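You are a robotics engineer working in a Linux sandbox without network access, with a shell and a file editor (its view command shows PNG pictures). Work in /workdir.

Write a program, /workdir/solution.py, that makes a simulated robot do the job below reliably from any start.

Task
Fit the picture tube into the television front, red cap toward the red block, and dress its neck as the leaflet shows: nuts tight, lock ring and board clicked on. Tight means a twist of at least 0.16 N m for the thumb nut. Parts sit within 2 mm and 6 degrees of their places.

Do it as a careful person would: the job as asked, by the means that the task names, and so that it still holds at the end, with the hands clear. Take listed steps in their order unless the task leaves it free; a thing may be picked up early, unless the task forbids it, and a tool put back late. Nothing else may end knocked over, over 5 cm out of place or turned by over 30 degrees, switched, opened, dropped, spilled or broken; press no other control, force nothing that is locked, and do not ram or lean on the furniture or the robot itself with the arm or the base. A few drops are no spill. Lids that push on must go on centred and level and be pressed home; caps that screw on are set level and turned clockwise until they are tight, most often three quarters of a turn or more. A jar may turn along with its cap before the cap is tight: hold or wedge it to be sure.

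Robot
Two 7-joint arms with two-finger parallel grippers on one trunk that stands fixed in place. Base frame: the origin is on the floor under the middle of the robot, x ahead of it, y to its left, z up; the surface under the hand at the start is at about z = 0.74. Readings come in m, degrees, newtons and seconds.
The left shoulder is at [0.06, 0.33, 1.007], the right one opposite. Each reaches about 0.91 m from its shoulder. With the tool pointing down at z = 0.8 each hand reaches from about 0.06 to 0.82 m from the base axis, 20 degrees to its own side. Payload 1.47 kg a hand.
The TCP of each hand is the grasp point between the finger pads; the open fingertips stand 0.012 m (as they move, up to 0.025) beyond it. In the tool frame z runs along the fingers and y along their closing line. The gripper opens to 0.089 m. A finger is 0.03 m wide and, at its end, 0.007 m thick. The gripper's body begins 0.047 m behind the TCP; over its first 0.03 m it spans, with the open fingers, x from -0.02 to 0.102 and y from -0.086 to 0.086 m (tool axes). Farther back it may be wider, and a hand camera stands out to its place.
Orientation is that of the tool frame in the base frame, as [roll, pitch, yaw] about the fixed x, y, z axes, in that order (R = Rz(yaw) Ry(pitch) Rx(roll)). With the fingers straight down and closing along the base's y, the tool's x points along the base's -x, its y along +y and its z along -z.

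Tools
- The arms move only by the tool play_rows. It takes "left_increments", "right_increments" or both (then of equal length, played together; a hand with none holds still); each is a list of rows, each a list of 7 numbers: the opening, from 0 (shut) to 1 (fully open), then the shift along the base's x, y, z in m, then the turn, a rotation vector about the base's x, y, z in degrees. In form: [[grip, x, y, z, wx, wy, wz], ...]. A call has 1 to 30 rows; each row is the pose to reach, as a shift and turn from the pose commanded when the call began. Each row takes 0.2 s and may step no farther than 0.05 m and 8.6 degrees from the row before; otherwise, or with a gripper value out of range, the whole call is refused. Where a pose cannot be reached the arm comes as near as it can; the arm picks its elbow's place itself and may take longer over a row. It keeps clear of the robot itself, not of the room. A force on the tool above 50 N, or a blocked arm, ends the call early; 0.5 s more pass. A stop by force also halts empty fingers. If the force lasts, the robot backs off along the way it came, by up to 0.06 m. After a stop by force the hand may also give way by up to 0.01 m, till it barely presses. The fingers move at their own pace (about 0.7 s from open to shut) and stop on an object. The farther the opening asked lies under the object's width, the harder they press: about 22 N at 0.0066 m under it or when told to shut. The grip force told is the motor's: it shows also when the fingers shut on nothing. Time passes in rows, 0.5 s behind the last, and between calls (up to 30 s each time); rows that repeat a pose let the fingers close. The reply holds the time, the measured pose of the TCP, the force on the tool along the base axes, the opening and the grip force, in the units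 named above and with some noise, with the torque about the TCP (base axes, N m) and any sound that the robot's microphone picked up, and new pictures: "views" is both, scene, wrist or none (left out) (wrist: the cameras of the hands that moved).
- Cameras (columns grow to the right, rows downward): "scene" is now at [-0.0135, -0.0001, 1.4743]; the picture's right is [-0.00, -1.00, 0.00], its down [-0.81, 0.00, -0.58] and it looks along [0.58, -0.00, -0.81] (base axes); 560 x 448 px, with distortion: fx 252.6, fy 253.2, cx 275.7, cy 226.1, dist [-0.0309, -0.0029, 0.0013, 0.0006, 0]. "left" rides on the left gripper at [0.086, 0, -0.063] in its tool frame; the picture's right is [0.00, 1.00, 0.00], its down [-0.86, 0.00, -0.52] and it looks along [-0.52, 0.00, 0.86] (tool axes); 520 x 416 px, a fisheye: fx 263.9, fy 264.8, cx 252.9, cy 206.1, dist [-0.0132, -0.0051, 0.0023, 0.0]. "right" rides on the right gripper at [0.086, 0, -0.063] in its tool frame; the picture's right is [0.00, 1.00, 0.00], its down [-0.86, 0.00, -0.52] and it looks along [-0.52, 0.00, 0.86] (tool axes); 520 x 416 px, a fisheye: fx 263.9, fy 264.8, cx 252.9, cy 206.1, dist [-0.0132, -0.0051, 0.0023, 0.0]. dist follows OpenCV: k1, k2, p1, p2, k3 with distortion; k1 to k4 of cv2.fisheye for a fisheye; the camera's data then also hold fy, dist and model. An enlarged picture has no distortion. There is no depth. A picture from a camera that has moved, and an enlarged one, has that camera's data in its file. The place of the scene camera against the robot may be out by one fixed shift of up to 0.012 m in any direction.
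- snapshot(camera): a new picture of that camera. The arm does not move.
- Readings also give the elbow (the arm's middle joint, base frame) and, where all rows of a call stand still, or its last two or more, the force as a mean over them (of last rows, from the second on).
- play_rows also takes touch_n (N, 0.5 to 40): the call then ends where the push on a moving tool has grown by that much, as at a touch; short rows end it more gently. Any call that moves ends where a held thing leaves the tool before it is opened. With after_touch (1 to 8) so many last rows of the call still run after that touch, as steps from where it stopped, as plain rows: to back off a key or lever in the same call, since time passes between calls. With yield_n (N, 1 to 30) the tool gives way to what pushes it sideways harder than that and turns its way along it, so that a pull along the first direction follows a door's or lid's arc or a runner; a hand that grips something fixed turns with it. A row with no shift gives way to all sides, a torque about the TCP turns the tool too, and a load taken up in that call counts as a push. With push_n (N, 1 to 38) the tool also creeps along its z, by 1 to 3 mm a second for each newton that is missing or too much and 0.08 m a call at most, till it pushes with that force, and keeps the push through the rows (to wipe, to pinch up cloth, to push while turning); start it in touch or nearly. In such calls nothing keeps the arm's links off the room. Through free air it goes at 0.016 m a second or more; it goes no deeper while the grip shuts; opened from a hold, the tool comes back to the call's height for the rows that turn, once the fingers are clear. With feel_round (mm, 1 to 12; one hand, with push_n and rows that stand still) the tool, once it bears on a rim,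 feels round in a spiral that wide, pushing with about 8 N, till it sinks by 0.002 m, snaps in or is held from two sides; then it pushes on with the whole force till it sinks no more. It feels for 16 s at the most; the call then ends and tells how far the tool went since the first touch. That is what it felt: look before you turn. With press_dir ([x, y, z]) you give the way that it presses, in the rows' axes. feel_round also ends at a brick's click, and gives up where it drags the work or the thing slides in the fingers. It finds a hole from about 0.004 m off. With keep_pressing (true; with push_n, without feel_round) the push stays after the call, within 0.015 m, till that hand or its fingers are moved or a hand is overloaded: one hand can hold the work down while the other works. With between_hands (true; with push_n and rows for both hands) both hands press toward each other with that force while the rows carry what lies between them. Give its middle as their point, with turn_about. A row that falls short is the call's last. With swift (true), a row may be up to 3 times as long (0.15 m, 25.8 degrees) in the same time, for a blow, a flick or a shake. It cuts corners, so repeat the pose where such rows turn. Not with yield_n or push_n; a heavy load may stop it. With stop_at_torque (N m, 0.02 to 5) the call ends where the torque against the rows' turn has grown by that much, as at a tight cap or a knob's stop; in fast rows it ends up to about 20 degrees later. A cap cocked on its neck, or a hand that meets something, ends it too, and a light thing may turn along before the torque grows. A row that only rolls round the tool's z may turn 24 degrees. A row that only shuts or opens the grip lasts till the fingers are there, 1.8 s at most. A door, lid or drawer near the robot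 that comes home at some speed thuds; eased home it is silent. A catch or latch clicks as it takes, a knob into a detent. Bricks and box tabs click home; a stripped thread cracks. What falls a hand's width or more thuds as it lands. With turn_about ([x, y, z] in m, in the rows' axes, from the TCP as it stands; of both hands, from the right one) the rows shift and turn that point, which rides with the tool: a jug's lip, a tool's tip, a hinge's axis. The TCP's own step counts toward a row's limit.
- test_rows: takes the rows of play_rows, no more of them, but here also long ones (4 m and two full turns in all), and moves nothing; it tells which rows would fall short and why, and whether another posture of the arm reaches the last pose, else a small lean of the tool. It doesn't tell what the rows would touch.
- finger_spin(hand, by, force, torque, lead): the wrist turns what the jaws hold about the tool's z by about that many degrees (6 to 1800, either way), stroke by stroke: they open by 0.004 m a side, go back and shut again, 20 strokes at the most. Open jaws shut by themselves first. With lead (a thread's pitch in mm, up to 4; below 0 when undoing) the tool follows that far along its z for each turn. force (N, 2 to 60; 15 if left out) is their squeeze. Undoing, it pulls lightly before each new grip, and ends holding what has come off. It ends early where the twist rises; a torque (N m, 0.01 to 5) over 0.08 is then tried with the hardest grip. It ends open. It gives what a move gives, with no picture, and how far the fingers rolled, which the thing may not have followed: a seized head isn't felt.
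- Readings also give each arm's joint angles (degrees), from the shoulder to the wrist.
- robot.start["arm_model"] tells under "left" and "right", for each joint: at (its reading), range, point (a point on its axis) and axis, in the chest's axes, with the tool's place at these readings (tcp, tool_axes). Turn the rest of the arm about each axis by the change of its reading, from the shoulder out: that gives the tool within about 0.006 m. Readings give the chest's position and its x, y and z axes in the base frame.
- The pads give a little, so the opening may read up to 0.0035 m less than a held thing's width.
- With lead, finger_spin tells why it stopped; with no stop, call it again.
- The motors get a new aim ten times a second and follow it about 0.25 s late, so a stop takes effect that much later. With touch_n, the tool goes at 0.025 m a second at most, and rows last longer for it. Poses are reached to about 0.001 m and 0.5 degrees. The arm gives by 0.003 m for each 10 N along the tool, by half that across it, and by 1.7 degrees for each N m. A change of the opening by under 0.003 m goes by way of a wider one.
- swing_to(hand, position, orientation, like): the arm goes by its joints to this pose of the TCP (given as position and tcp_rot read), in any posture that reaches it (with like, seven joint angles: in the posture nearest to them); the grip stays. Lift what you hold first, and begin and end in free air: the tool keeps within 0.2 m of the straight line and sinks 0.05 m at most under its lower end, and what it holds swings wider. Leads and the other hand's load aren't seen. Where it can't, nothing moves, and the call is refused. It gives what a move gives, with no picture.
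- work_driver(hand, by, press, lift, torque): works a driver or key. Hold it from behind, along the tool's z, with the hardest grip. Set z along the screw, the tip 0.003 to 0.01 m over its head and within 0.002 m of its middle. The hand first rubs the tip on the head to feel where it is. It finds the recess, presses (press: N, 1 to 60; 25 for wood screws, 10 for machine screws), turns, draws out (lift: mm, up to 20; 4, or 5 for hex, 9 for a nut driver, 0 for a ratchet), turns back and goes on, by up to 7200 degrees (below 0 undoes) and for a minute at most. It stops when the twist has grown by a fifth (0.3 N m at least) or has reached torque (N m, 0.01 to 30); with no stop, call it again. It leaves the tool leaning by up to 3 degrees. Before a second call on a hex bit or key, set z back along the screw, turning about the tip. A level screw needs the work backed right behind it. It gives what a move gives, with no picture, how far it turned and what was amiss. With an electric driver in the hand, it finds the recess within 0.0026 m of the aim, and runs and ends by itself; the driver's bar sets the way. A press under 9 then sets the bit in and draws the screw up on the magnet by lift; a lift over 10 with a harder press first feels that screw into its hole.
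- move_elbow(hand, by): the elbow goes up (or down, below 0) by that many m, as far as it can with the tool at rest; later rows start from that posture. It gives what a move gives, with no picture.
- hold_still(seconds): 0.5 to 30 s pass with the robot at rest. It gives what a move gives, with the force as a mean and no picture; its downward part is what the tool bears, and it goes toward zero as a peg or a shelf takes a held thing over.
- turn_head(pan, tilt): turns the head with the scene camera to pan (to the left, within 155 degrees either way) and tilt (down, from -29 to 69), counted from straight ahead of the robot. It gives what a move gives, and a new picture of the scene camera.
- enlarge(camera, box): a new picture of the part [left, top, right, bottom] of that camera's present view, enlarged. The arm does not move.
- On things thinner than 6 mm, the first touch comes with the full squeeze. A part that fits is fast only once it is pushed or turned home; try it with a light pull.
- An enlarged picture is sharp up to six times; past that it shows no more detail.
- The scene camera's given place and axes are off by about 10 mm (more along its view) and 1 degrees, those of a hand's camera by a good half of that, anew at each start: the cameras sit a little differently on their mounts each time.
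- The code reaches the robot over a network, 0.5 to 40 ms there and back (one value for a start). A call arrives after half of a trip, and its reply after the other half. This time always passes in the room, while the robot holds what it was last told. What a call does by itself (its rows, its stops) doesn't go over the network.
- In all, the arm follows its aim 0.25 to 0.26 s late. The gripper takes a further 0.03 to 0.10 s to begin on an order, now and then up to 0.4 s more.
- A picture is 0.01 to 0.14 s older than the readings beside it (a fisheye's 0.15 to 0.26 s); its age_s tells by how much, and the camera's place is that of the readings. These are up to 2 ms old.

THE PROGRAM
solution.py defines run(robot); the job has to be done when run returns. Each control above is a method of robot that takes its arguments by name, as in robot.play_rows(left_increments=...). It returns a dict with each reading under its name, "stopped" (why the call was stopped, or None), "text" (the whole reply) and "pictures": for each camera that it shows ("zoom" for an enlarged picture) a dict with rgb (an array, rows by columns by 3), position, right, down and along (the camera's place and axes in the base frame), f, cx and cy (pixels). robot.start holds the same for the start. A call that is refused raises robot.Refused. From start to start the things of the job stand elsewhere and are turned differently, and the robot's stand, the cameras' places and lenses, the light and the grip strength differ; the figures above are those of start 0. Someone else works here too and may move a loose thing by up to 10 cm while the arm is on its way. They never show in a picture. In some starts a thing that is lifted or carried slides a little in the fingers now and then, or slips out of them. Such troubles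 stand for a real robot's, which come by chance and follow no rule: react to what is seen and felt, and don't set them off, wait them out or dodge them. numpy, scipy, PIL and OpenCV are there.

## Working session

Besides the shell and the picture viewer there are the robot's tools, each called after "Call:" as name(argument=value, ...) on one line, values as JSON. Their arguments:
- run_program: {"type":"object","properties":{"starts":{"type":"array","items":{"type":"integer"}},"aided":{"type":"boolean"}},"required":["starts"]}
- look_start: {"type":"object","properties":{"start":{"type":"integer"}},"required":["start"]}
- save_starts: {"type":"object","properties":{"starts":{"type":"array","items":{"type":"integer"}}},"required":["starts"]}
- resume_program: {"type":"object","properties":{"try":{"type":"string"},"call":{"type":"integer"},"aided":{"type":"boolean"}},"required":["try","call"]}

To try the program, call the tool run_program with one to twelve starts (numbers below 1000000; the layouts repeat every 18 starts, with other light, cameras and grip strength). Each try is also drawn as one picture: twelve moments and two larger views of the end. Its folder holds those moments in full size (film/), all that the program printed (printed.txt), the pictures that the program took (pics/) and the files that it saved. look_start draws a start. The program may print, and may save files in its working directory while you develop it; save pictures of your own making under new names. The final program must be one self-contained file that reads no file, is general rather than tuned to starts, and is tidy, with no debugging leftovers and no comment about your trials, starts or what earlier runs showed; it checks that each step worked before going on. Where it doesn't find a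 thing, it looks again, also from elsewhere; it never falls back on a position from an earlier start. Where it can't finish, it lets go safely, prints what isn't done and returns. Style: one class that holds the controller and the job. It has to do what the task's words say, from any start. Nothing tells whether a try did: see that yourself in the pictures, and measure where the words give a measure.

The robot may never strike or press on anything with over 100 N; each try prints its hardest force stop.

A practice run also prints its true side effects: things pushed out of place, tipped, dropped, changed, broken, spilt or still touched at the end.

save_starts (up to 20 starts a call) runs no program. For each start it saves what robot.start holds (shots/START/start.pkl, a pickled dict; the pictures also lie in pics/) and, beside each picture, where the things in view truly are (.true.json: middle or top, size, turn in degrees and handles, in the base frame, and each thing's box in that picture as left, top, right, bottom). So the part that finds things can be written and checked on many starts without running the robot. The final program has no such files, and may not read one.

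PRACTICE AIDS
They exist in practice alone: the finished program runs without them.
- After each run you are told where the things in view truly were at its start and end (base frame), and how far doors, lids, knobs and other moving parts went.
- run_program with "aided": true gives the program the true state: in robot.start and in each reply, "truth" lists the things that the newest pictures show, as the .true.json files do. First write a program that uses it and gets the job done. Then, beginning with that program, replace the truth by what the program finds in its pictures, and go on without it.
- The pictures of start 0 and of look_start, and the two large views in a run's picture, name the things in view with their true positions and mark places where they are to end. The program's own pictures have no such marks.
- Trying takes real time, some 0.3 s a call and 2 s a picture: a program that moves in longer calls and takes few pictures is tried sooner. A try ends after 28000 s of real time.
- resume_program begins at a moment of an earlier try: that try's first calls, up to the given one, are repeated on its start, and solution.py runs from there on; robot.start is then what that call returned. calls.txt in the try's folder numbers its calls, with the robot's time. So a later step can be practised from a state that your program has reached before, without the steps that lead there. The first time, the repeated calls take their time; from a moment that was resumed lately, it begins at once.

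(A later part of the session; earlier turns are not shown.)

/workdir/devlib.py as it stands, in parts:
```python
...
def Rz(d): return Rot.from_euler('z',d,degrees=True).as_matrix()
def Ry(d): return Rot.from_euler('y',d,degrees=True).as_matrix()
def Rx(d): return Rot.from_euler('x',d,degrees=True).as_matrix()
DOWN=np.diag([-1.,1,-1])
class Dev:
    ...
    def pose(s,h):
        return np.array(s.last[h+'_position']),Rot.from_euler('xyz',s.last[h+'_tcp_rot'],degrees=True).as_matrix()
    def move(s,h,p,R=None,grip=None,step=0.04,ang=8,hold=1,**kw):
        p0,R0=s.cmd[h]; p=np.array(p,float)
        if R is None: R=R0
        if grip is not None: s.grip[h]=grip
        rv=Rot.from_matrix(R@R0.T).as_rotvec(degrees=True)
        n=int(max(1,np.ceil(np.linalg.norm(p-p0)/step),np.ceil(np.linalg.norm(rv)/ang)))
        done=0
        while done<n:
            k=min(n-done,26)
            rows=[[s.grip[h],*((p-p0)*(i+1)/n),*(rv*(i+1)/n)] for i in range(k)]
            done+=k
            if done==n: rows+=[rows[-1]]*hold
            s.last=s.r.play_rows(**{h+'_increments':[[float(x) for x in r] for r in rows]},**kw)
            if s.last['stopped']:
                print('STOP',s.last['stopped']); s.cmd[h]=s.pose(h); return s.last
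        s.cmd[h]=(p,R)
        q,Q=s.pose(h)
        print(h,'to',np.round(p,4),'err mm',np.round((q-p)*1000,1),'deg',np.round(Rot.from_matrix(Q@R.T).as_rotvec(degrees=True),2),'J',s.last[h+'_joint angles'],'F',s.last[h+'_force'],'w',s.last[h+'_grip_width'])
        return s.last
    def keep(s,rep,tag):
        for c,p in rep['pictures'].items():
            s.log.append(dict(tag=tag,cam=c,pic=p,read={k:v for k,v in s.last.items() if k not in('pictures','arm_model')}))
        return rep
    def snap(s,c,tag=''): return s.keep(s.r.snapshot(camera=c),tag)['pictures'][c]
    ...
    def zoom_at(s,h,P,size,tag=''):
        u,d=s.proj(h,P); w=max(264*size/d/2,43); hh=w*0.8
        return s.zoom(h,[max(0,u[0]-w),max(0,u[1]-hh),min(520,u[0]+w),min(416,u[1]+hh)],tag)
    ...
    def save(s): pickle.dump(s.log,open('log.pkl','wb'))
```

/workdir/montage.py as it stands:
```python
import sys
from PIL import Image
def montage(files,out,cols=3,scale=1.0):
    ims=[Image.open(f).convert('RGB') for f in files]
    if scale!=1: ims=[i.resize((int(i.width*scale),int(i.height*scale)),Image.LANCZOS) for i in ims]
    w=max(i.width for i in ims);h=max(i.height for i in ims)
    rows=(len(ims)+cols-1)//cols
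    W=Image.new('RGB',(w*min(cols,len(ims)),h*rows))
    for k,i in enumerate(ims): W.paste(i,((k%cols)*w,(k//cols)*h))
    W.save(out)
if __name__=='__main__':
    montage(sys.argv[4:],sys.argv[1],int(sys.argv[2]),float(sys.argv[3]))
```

```bash
cd /workdir; cut -c1-220 runs/005_start5/printed.txt | head -40; python3 montage.py pics/m.png 3 1 $(ls runs/005_start5/pics/*zoom*.png | head -11);  python3 montage.py pics/m2.png 4 0.9 $(ls runs/005_start5/pics/*zoom*.png | tail -10)
```

```text
right to [ 0.35 -0.35  1.05] err mm [-0.4  0.1 -0.3] deg [-0.   0.  -0.1] J [41.0, -45.7, -30.6, 135.0, -21.4, 86.7, -160.1] F [0.2, 0.5, -0.6] w 0.0888
left to [0.6 0.2 1. ] err mm [ 0.6 -0.1 -0.1] deg [ 0.15  0.2  -0.07] J [71.2, -7.3, -57.2, 130.7, -46.5, 19.3, -128.2] F [0.2, -0.4, 0.2] w 0.0888
left to [0.64 0.02 0.88] err mm [-0.3 -0.6 -1. ] deg [0.15 0.1  0.03] J [66.8, 32.5, -40.3, 112.6, -17.9, 8.7, -125.8] F [-0.4, 0.5, 0.0] w 0.0888
left to [0.64 0.1  0.98] err mm [-0.1  0.5 -0.4] deg [ 0.08  0.1  -0.04] J [64.3, 13.3, -43.2, 118.3, -24.2, 16.6, -134.0] F [0.2, 0.2, -0.2] w 0.0888
left to [0.55 0.2  1.02] err mm [ 0.2  0.3 -0.1] deg [-0.2 -0.1 -0. ] J [50.0, 6.8, -37.4, 101.7, 4.5, 72.8, -168.4] F [0.8, -0.4, 0.1] w 0.0888
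left to [0.5556 0.165  1.    ] err mm [-0.8  0.6 -0.7] deg [-0.09 -0.3  -0.15] J [31.2, 43.7, -33.4, 53.2, 25.3, 118.9, -174.4] F [-0.5, -0.4, -0.4] w 0.0888
left to [0.5556 0.165  0.9617] err mm [-0.6  0.7 -0.1] deg [-0.17 -0.2  -0.1 ] J [33.0, 43.0, -32.9, 61.0, 24.4, 112.3, -175.5] F [0.0, -0.3, -0.3] w 0.0888
left to [0.5556 0.165  1.    ] err mm [-0.8  0.2  1.4] deg [ 0.26 -0.2  -0.05] J [30.1, 43.8, -31.5, 52.0, 24.4, 119.4, -173.4] F [0.2, -0.5, -0.4] w 0.0888
left to [0.4459 0.165  1.    ] err mm [ 1.1 -1.   1.2] deg [-0.  -0.3 -0. ] J [57.4, -12.6, -31.5, 122.7, -7.2, 68.1, -150.8] F [-0.5, -0.2, -0.5] w 0.0888
left to [0.4459 0.165  0.9538] err mm [-0.3 -0.5  0.3] deg [-0.  -0.1 -0.1] J [56.9, -10.3, -32.1, 128.5, -6.4, 60.2, -151.7] F [0.0, -0.3, 0.1] w 0.0888
left to [0.4459 0.165  1.    ] err mm [ 0.4  0.1 -0.1] deg [-0.  -0.2 -0.1] J [59.9, -13.1, -33.8, 123.0, -7.9, 68.0, -150.3] F [0.2, -0.1, -0.2] w 0.0888
left to [0.5675 0.407  1.0317] err mm [-0.4  0.7 -1. ] deg [ 0.  -0.3  0.1] J [-24.7, 46.4, 41.6, 45.5, -26.4, 126.2, -175.3] F [0.7, 0.3, -0.7] w 0.0888
left to [0.5675 0.407  1.0317] err mm [-0.3  0.1 -0.8] deg [-0.  -0.3 -0. ] J [-24.6, 46.3, 41.5, 45.6, -26.4, 126.2, -175.3] F [0.2, 0.1, 0.4] w 0.0888
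left to [0.5675 0.407  1.0317] err mm [-0.3  0.1 -0.8] deg [-0.  -0.3 -0. ] J [-24.6, 46.3, 41.5, 45.6, -26.4, 126.2, -175.3] F [-0.2, 0.6, 0.7] w 0.0888
left to [0.4424 0.407  1.0195] err mm [-0.2  0.1 -0.5] deg [ 0.2 -0.2  0.1] J [-121.2, 35.8, 124.4, 124.2, -29.7, 79.3, -165.0] F [0.0, -0.5, 0.6] w 0.0888
left to [0.4424 0.407  1.0195] err mm [ 0.2  0.1 -0.4] deg [ 0.2 -0.1  0.1] J [-121.0, 35.6, 124.3, 124.1, -29.6, 79.4, -165.1] F [0.4, 0.0, 0.0] w 0.0888
left to [0.4424 0.407  1.0195] err mm [ 0.2  0.1 -0.4] deg [ 0.2 -0.1  0.1] J [-121.0, 35.7, 124.3, 124.1, -29.6, 79.4, -165.1] F [-0.1, -0.6, 0.0] w 0.0888
left to [0.5107 0.56   1.    ] err mm [ 0.3  0.8 -0.6] deg [ 0.09 -0.2   0.05] J [-58.3, 59.8, 85.2, 60.5, -58.8, 131.4, -175.2] F [-0.4, -0.3, 0.3] w 0.0888
left to [0.5107 0.56   0.9117] err mm [0.5 0.9 0.2] deg [ 0.26 -0.2  -0.05] J [-64.1, 66.1, 84.0, 73.0, -60.9, 122.0, -170.6] F [0.1, 0.3, 0.0] w 0.0888
left to [0.5107 0.56   1.    ] err mm [ 0.3 -0.1  0.1] deg [ 0.09 -0.2  -0.05] J [-58.1, 58.8, 83.6, 60.6, -57.5, 130.6, -175.7] F [0.0, -0.6, -0.4] w 0.0888
left to [0.4268 0.56   1.    ] err mm [ 0.1 -0.2  0.5] deg [ 0.2 -0.  -0. ] J [-109.1, 67.5, 115.3, 114.9, -58.6, 101.5, -165.9] F [-0.3, 0.0, -0.4] w 0.0888
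left to [0.4268 0.56   0.911 ] err mm [ 0.7 -0.4  0.5] deg [ 0.1  0.1 -0. ] J [-110.8, 73.6, 106.6, 123.8, -67.3, 94.2, -163.7] F [-0.3, 0.4, -0.8] w 0.0888
left to [0.4268 0.56   1.    ] err mm [ 0.1 -0.5 -0.1] deg [ 0.2 -0.  -0. ] J [-108.7, 68.4, 115.6, 114.8, -59.2, 102.1, -165.5] F [-0.5, -0.8, -0.5] w 0.0888
left to [0.4308 0.395  1.    ] err mm [ 0.   0.1 -0.4] deg [0.34 0.1  0.09] J [-74.6, 51.8, 97.6, 98.8, -36.0, 118.0, -149.0] F [0.2, -0.4, 0.2] w 0.0888
left to [0.4308 0.395  0.8787] err mm [ 0.7 -0.8  0.6] deg [0.26 0.1  0.15] J [-74.6, 59.8, 88.7, 110.1, -45.2, 105.4, -146.8] F [0.1, 0.4, -0.5] w 0.0888
left to [0.4308 0.395  1.    ] err mm [ 0.8 -0.1  0.8] deg [0.26 0.   0.15] J [-74.6, 51.4, 97.4, 98.5, -35.8, 117.8, -149.3] F [1.2, -0.9, -0.6] w 0.0888
left to [0.3623 0.395  1.    ] err mm [ 0.6 -0.7  0.1] deg [ 0.1 -0.1  0. ] J [-111.2, 69.5, 129.7, 136.6, -47.0, 99.1, -143.5] F [0.6, -0.1, -0.4] w 0.0888
left to [0.3623 0.395  0.8823] err mm [ 0.   0.6 -0.3] deg [ 0.1  0.1 -0. ] J [-113.8, 74.7, 113.5, 149.7, -62.2, 88.2, -141.4] F [-0.2, -0.6, 0.1] w 0.0888
left to [0.3623 0.395  1.    ] err mm [ 0.2  0.2 -0.1] deg [ 0.1 -0.  -0. ] J [-111.0, 69.9, 129.7, 136.6, -47.2, 99.4, -143.5] F [-0.1, 0.0, 0.4] w 0.0888
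left to [0.35 0.4  1.05] err mm [-0.1  0.6 -0.4] deg [ 0.1 -0.  -0. ] J [-110.8, 68.5, 135.7, 130.4, -42.5, 105.7, -144.4] F [-1.1, -1.2, 0.7] w 0.0888
STOP stopped in row 1 (right hand): the arm was blocked (forearm on something outside); the commanded pose is now the measured one
STOP stopped in row 2 (right hand): the arm was blocked (forearm on something outside); the commanded pose is now the measured one
right to [ 0.6147 -0.015   0.9317] err mm [-33.2 -41.9  14. ] deg [ 0.01 -4.1   0.3 ] J [23.7, 63.2, -4.9, 22.3, 15.4, 119.4, -155.1] F [-0.8, 0.0, -0.1] w 0.0888
right to [ 0.5307 -0.015   0.931 ] err mm [-34.3 -42.8  14.9] deg [-0.19 -3.9   0.29] J [41.2, 7.3, -8.7, 112.5, -1.3, 57.1, -147.1] F [0.3, -0.4, 0.2] w 0.0888
right to [ 0.4308 -0.16    0.8777] err mm [-33.6 -42.2  13.6] deg [ 0.17 -4.1  -0.2 ] J [29.9, 5.7, -14.2, 122.3, 8.7, 78.4, -168.1] F [-0.4, 0.7, -0.1] w 0.0888
right to [ 0.3623 -0.16    0.8813] err mm [-33.2 -43.4  13.5] deg [ 0.01 -3.9   0.2 ] J [33.2, -32.6, -7.1, 159.7, -7.4, 49.5, -148.5] F [-0.4, -0.6, -0.7] w 0.0888
right to [ 0.4308 -0.23    0.8747] err mm [-32.9 -43.2  13.5] deg [ 0.17 -3.9  -0.1 ] J [30.6, 3.8, -23.7, 125.3, 4.8, 78.2, -175.5] F [0.3, -0.4, 0.7] w 0.0888
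right to [ 0.3623 -0.23    0.8783] err mm [-33.5 -43.3  14.2] deg [ 0.21 -4.    0.21] J [26.6, -39.7, -14.9, 163.7, -13.1, 51.8, -157.7] F [0.2, -0.3, 0.4] w 0.0888
right to [ 0.5058 -0.09    0.8777] err mm [-33.3 -42.7  13.4] deg [ 0.08 -3.9  -0.15] J [34.1, 23.2, -15.7, 99.1, 14.5, 85.0, -166.4] F [0.4, -0.4, 0.9] w 0.0888
right to [ 0.4373 -0.09    0.8813] err mm [-33.5 -42.6  13.6] deg [-0.2  -4.1  -0.01] J [42.2, -10.8, -11.2, 141.9, -6.1, 45.5, -144.7] F [1.2, 1.0, 0.9] w 0.0888
```

View /workdir/runs/005_start5/film.png

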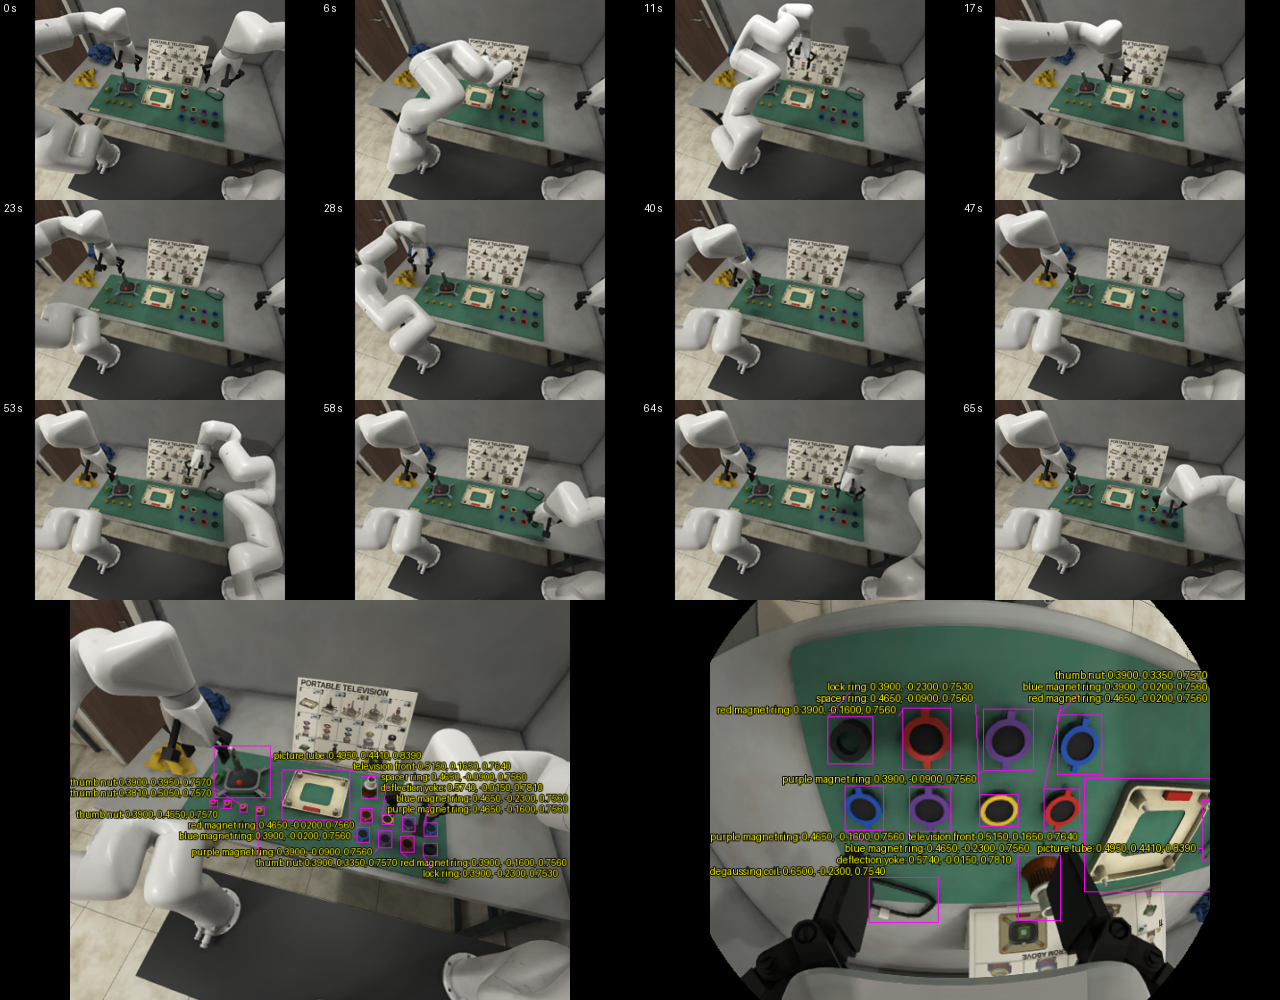

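View /workdir/pics/m.png

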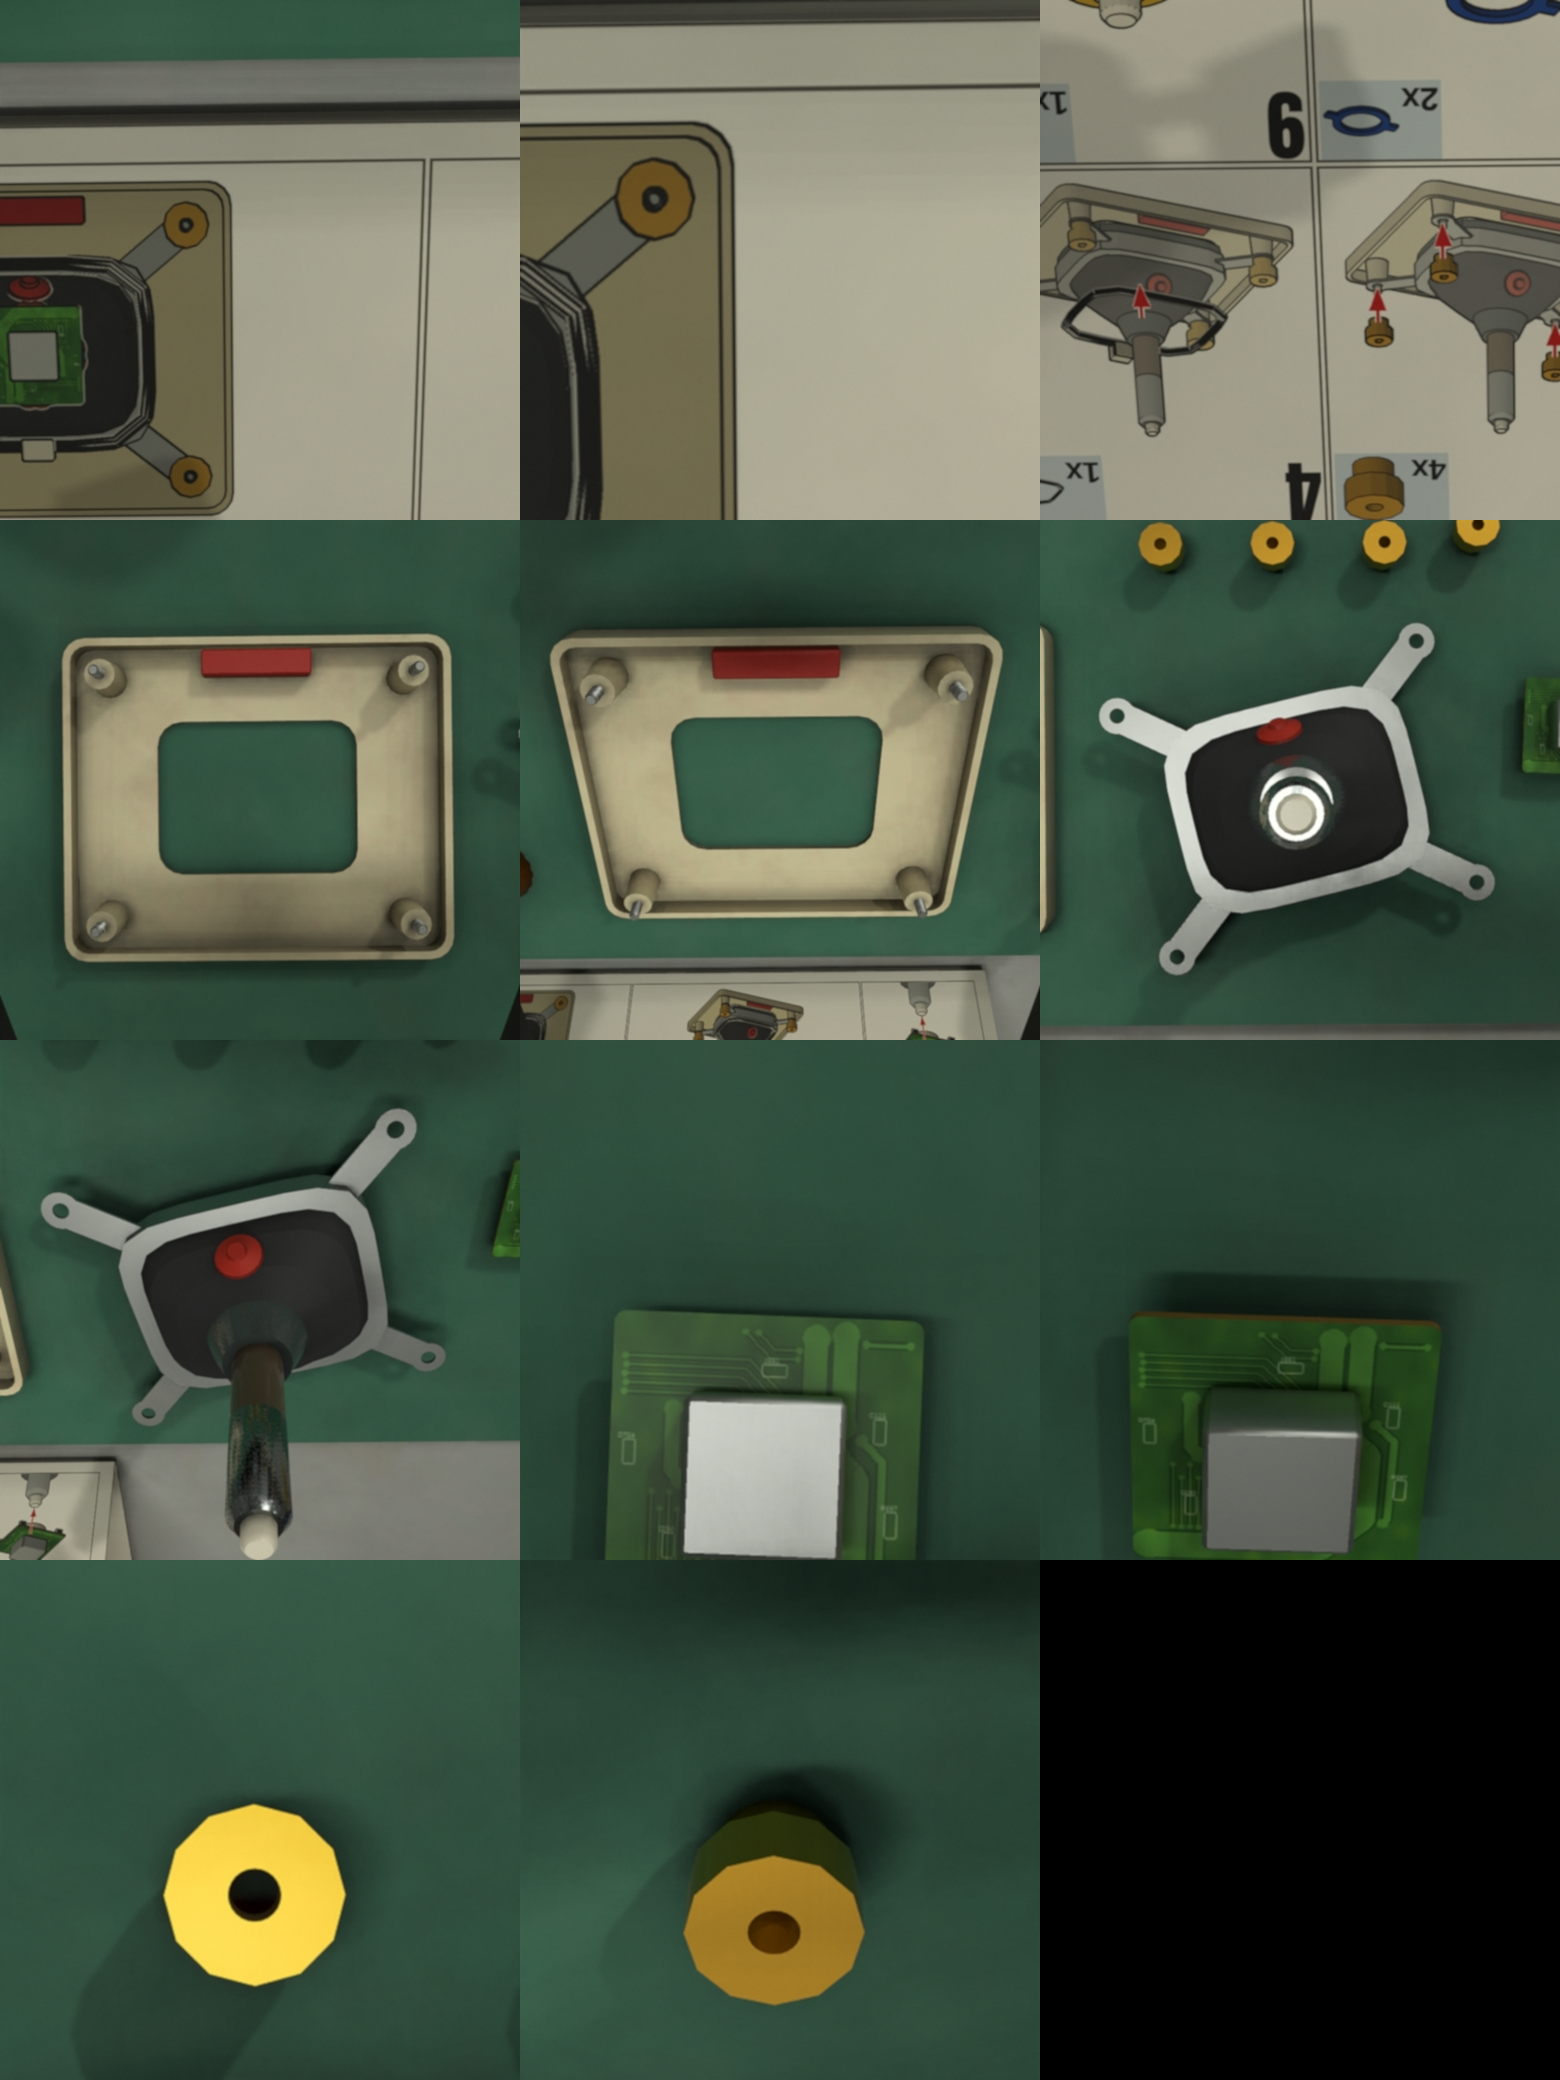

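View /workdir/pics/m2.png

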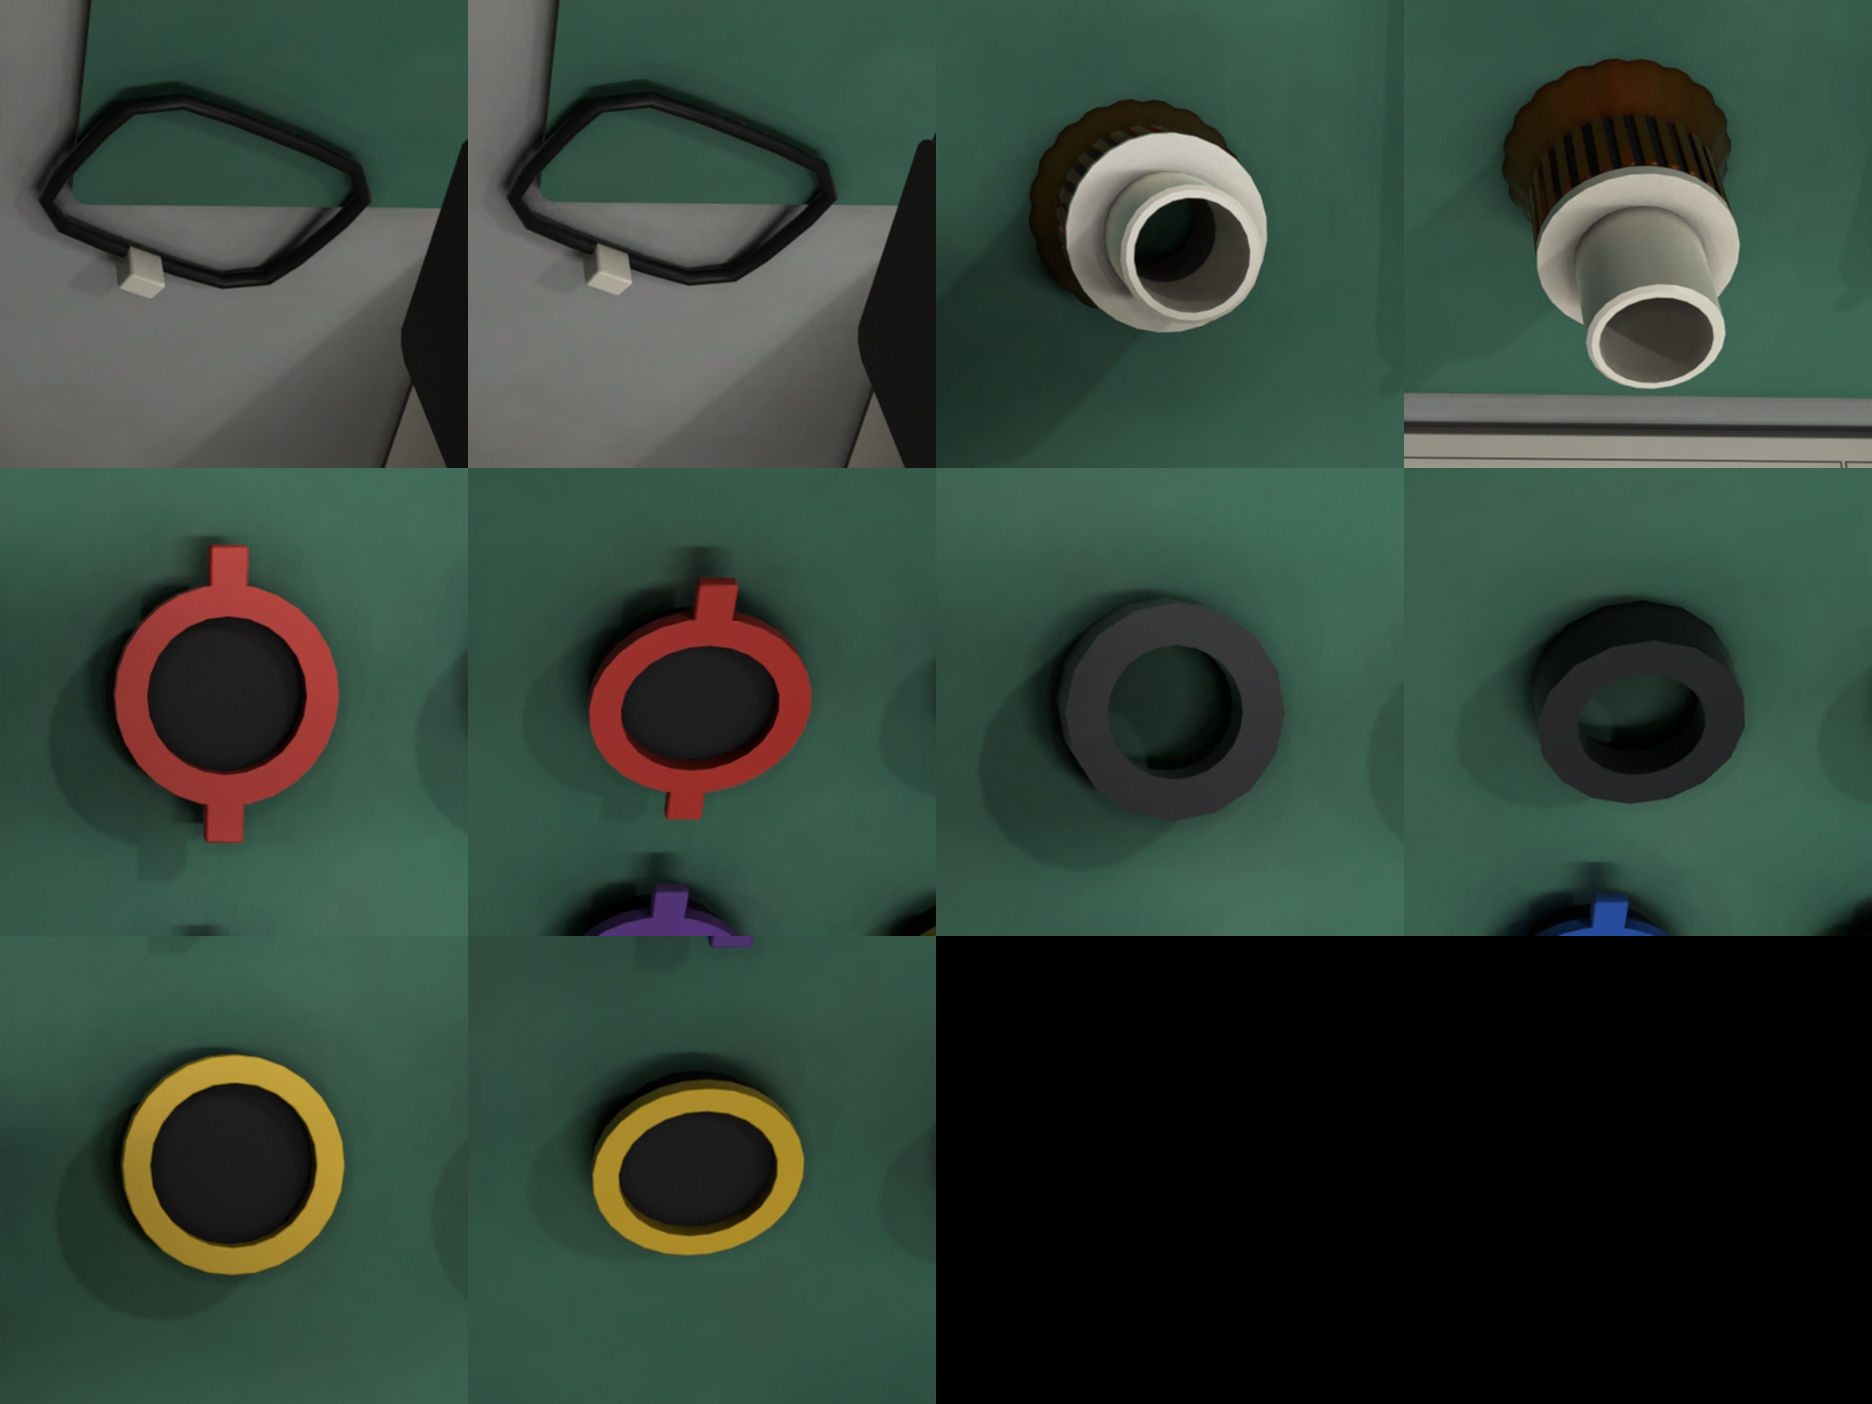

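```bash
cd /workdir; python3 - <<'E'
s=open('devlib.py').read()
s=s.replace("""        q,Q=s.pose(h)
        print(h""","""        q,Q=s.pose(h)
        if np.linalg.norm(q-p)>0.004 and not kw: s.cmd[h]=(q,Q); print('SHORT',s.last['text'][:300])
        print(h""")
s+='''
def tool(az,lean=0,roll=0):
    """camera side toward azimuth az; lean>0 tips the fingers away from the camera side"""
    return Rz(az-180)@Ry(-lean)@Rx(roll)@DOWN
'''
open('devlib.py','w').write(s)
E
cat > e.py <<'E'
def run(robot):
    d=Dev(robot)
    r=robot.test_rows(left_increments=[[1,0.1,0,0,0,0,0],[1,0.5,0,0,0,0,0],[1,0,0,0,0,0,-90]])
    print({k:v for k,v in r.items()})
    r=robot.test_rows(left_increments=[[1,0.1,0,0,0,0,90]])
    print({k:v for k,v in r.items()})
    d.move('right',[0.35,-0.35,1.05],tool(120))
    P=[0.34,0.245,0.767]
    d.move('left',[0.34,0.2,1.0],tool(270))
    # fine steps
    for k in range(3):
        tgt=np.array([0.34+0.01*k,0.2-0.007*k,0.98-0.02*k])
        d.move('left',tgt)
        for i in range(4):
            q,Q=d.pose('left')
            e=tgt-q
            d.last=robot.play_rows(left_increments=[[1,*map(float,e),0,0,0]]*2)
            print('   corr',np.round(e*1000,2),'->',np.round((d.pose('left')[0]-tgt)*1000,2),d.last['left_tcp_rot'],d.last['t'])
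            d.cmd['left']=(d.cmd['left'][0]+e,d.cmd['left'][1])
    for i in range(4):
        d.last=robot.hold_still(seconds=0.5); print(d.last['left_position'],d.last['left_tcp_rot'],d.last['left_force'],d.last['left_moment'])
    print(d.last['text'])
    for az,lean,roll,off,hz in [(270,0,0,[0,0.06],0.17),(270,0,0,[0.05,0.0],0.12),(270,0,0,[-0.05,0.1],0.12),(270,20,0,[0,0.05],0.13),(320,0,0,[0,0.06],0.13),(360,0,0,[0,0.06],0.13),(410,0,0,[0,0.06],0.13),(360,0,15,[0,0.06],0.13),(300,0,-15,[0,0.06],0.13),(220,0,0,[0,0.06],0.13)]:
        R=tool(az,lean,roll)
        cam=np.array(P)+Rz(az)@np.array([off[1],off[0],hz+0.05])
        p=cam-R@np.array([0.086,0,-0.063])
        d.move('left',p,R)
        rep=d.zoom_at('left',P,0.04,'nut')
    d.snap('left','x')
    d.move('left',[0.34,0.4,1.05],tool(240))
    P=[0.415,-0.24,0.758]
    for az,lean,roll,off,hz in [(90,0,0,[0,0.06],0.17),(90,0,0,[0.05,0.0],0.12),(90,0,0,[-0.05,0.1],0.12),(90,20,0,[0,0.05],0.13),(40,0,0,[0,0.06],0.13),(0,0,0,[0,0.06],0.13),(-50,0,0,[0,0.06],0.13),(0,0,15,[0,0.06],0.13),(60,0,-15,[0,0.06],0.13),(140,0,0,[0,0.06],0.13)]:
        R=tool(az,lean,roll)
        cam=np.array(P)+Rz(az)@np.array([off[1],off[0],hz+0.05])
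        p=cam-R@np.array([0.086,0,-0.063])
        d.move('right',p,R)
        rep=d.zoom_at('right',P,0.06,'spacer')
    r=robot.enlarge(camera='right',box=[100,200,400,416]); d.keep(r,'fingers'); print(r['text'])
    d.snap('right','x')
    d.save()
E
cat devlib.py e.py > solution.py
```

```text
(no output)
```

Call:
run_program(starts=[3])

```text
start 3: the program ran to its end; ended at 64 s after 67 calls; force stops 0; side effects: none; picture: runs/006_start3/film.png
truly, at the start (base frame, m): television front middle [0.465, 0.015, 0.764], turned -90.0 degrees; picture tube middle [0.485, 0.275, 0.839], turned -90.0 degrees; degaussing coil middle [0.567, -0.4, 0.755], turned 65.0 degrees; deflection yoke middle [0.535, -0.2, 0.781], turned -90.0 degrees; purple magnet ring middle [0.34, -0.24, 0.756], turned 0.0 degrees; purple magnet ring middle [0.415, -0.31, 0.756], turned 0.0 degrees; red magnet ring middle [0.415, -0.17, 0.756], turned 0.0 degrees; red magnet ring middle [0.34, -0.31, 0.756], turned 0.0 degrees; blue magnet ring middle [0.415, -0.38, 0.756], turned 0.0 degrees; blue magnet ring middle [0.34, -0.17, 0.756], turned 0.0 degrees; spacer ring middle [0.415, -0.24, 0.756], turned -90.0 degrees; thumb nut middle [0.34, 0.365, 0.757], turned -90.0 degrees; thumb nut middle [0.34, 0.305, 0.757], turned -90.0 degrees; thumb nut middle [0.34, 0.245, 0.757], turned -90.0 degrees; thumb nut middle [0.352, 0.183, 0.757], turned -63.0 degrees; lock ring middle [0.34, -0.38, 0.753], turned -90.0 degrees
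truly, at the end (base frame, m): television front middle [0.465, 0.015, 0.764], turned -90.0 degrees; picture tube middle [0.485, 0.275, 0.839], turned -90.0 degrees; degaussing coil middle [0.567, -0.4, 0.755], turned 65.0 degrees; deflection yoke middle [0.535, -0.2, 0.781], turned -90.0 degrees; purple magnet ring middle [0.34, -0.24, 0.756], turned 0.0 degrees; purple magnet ring middle [0.415, -0.31, 0.756], turned 0.0 degrees; red magnet ring middle [0.415, -0.17, 0.756], turned 0.0 degrees; red magnet ring middle [0.34, -0.31, 0.756], turned 0.0 degrees; blue magnet ring middle [0.415, -0.38, 0.756], turned 0.0 degrees; blue magnet ring middle [0.34, -0.17, 0.756], turned 0.0 degrees; spacer ring middle [0.415, -0.24, 0.756], turned -90.0 degrees; thumb nut middle [0.34, 0.365, 0.757], turned -90.0 degrees; thumb nut middle [0.34, 0.305, 0.757], turned -90.0 degrees; thumb nut middle [0.34, 0.245, 0.757], turned -90.0 degrees; thumb nut middle [0.352, 0.183, 0.757], turned -63.0 degrees; lock ring middle [0.34, -0.38, 0.753], turned -90.0 degrees
-0.4  0.2  0.3] deg [-0.2 -0.2  0.3] J [-1.0, -38.0, 20.2, 162.6, 15.3, 54.4, 6.4] F [0.0, -0.8, -1.0] w 0.0886
left to [0.3233 0.2251 0.884 ] err mm [ 0.1  0.1 -0.1] deg [ 0.08 -0.06  0.1 ] J [-10.4, -36.8, 32.8, 159.3, 23.2, 55.1, 53.2] F [-0.5, 0.1, 0.8] w 0.0886
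left to [0.314  0.2287 0.8861] err mm [ 0.2  0.2 -0.1] deg [ 0.3  0.1 -0. ] J [2.6, -37.7, 9.7, 164.4, 25.8, 53.2, -5.2] F [0.2, -0.7, -0.3] w 0.0886
left to [0.3411 0.2757 0.8861] err mm [ 0.7 -1.  -0. ] deg [ 0.19 -0.12 -0.  ] J [6.0, -41.2, 13.4, 168.7, -3.5, 41.4, -40.6] F [1.1, 0.5, -0.6] w 0.0886
left to [0.3599 0.2617 0.884 ] err mm [-0.   0.2 -0.3] deg [-0.22 -0.05  0.1 ] J [26.9, -26.4, -14.4, 156.0, -8.1, 49.8, -120.7] F [-0.1, 0.6, -0.4] w 0.0886
left to [0.34 0.4  1.05] err mm [0.2 0.1 0.4] deg [-0.15 -0.26  0.  ] J [12.3, -40.6, -18.7, 135.9, -12.0, 83.0, -120.7] F [-0.5, 0.7, -1.2] w 0.0886
right to [ 0.415 -0.266  0.915] err mm [-0.1 -0.6 -0.3] deg [-0.   0.   0.2] J [36.0, -19.1, -24.9, 143.6, -9.8, 54.3, -72.1] F [0.1, 0.5, 0.9] w 0.0886
right to [ 0.365 -0.326  0.865] err mm [-1.6  1.7 -1. ] deg [ 0.1 -0.1  0.2] J [29.9, -27.2, -30.2, 158.1, -18.2, 47.3, -75.2] F [0.5, -0.8, -0.4] w 0.0886
right to [ 0.465 -0.226  0.865] err mm [-0.7  1.   1.3] deg [-0.   0.   0.3] J [41.8, -1.7, -27.2, 136.7, -1.1, 44.8, -74.8] F [-0.7, 0.1, 0.4] w 0.0886
right to [ 0.415  -0.2924  0.9082] err mm [-0.5  0.2  1.1] deg [ 0.1  -0.19 -0.03] J [39.0, -14.4, -21.3, 141.1, -27.5, 61.9, -56.1] F [-0.3, -0.5, -0.4] w 0.0886
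right to [ 0.3951 -0.2567  0.875 ] err mm [-0.4  0.3 -0.1] deg [-0.06  0.08 -0.  ] J [34.0, -17.8, -21.7, 150.3, -9.0, 46.8, -20.5] F [0.0, 0.1, -0.2] w 0.0886
right to [ 0.389 -0.24   0.875] err mm [ 0.1 -0.1 -0.3] deg [-0.   0.  -0.2] J [30.6, -17.6, -15.4, 150.7, -6.3, 46.5, 20.4] F [-0.5, -0.4, -0.3] w 0.0886
right to [ 0.3983 -0.2201  0.875 ] err mm [ 0.1 -0.3  0.1] deg [ 0.08  0.06 -0.  ] J [24.3, -14.2, -6.4, 148.1, -2.0, 46.1, 69.4] F [0.0, 0.1, 0.6] w 0.0886
right to [ 0.389  -0.2563  0.8771] err mm [ 0.5 -0.4 -0.5] deg [ 0.3 -0.1  0.2] J [26.3, -14.2, -6.0, 147.4, -19.2, 53.4, 32.7] F [0.0, -0.6, -0.5] w 0.0886
right to [ 0.3879 -0.2544  0.8771] err mm [-0.4  0.2 -0.1] deg [ 0.17 -0.1   0.1 ] J [38.0, -10.6, -30.0, 141.5, 4.9, 59.5, -54.0] F [-0.1, -0.2, 0.0] w 0.0886
right to [ 0.4349 -0.2567  0.875 ] err mm [-0.3 -0.4 -0.1] deg [-0.15  0.13 -0.1 ] J [43.0, -10.4, -31.7, 142.9, -7.7, 46.4, -122.9] F [0.1, -0.3, 0.1] w 0.0886
1.11 times; it has an f, cx and cy of its own
```

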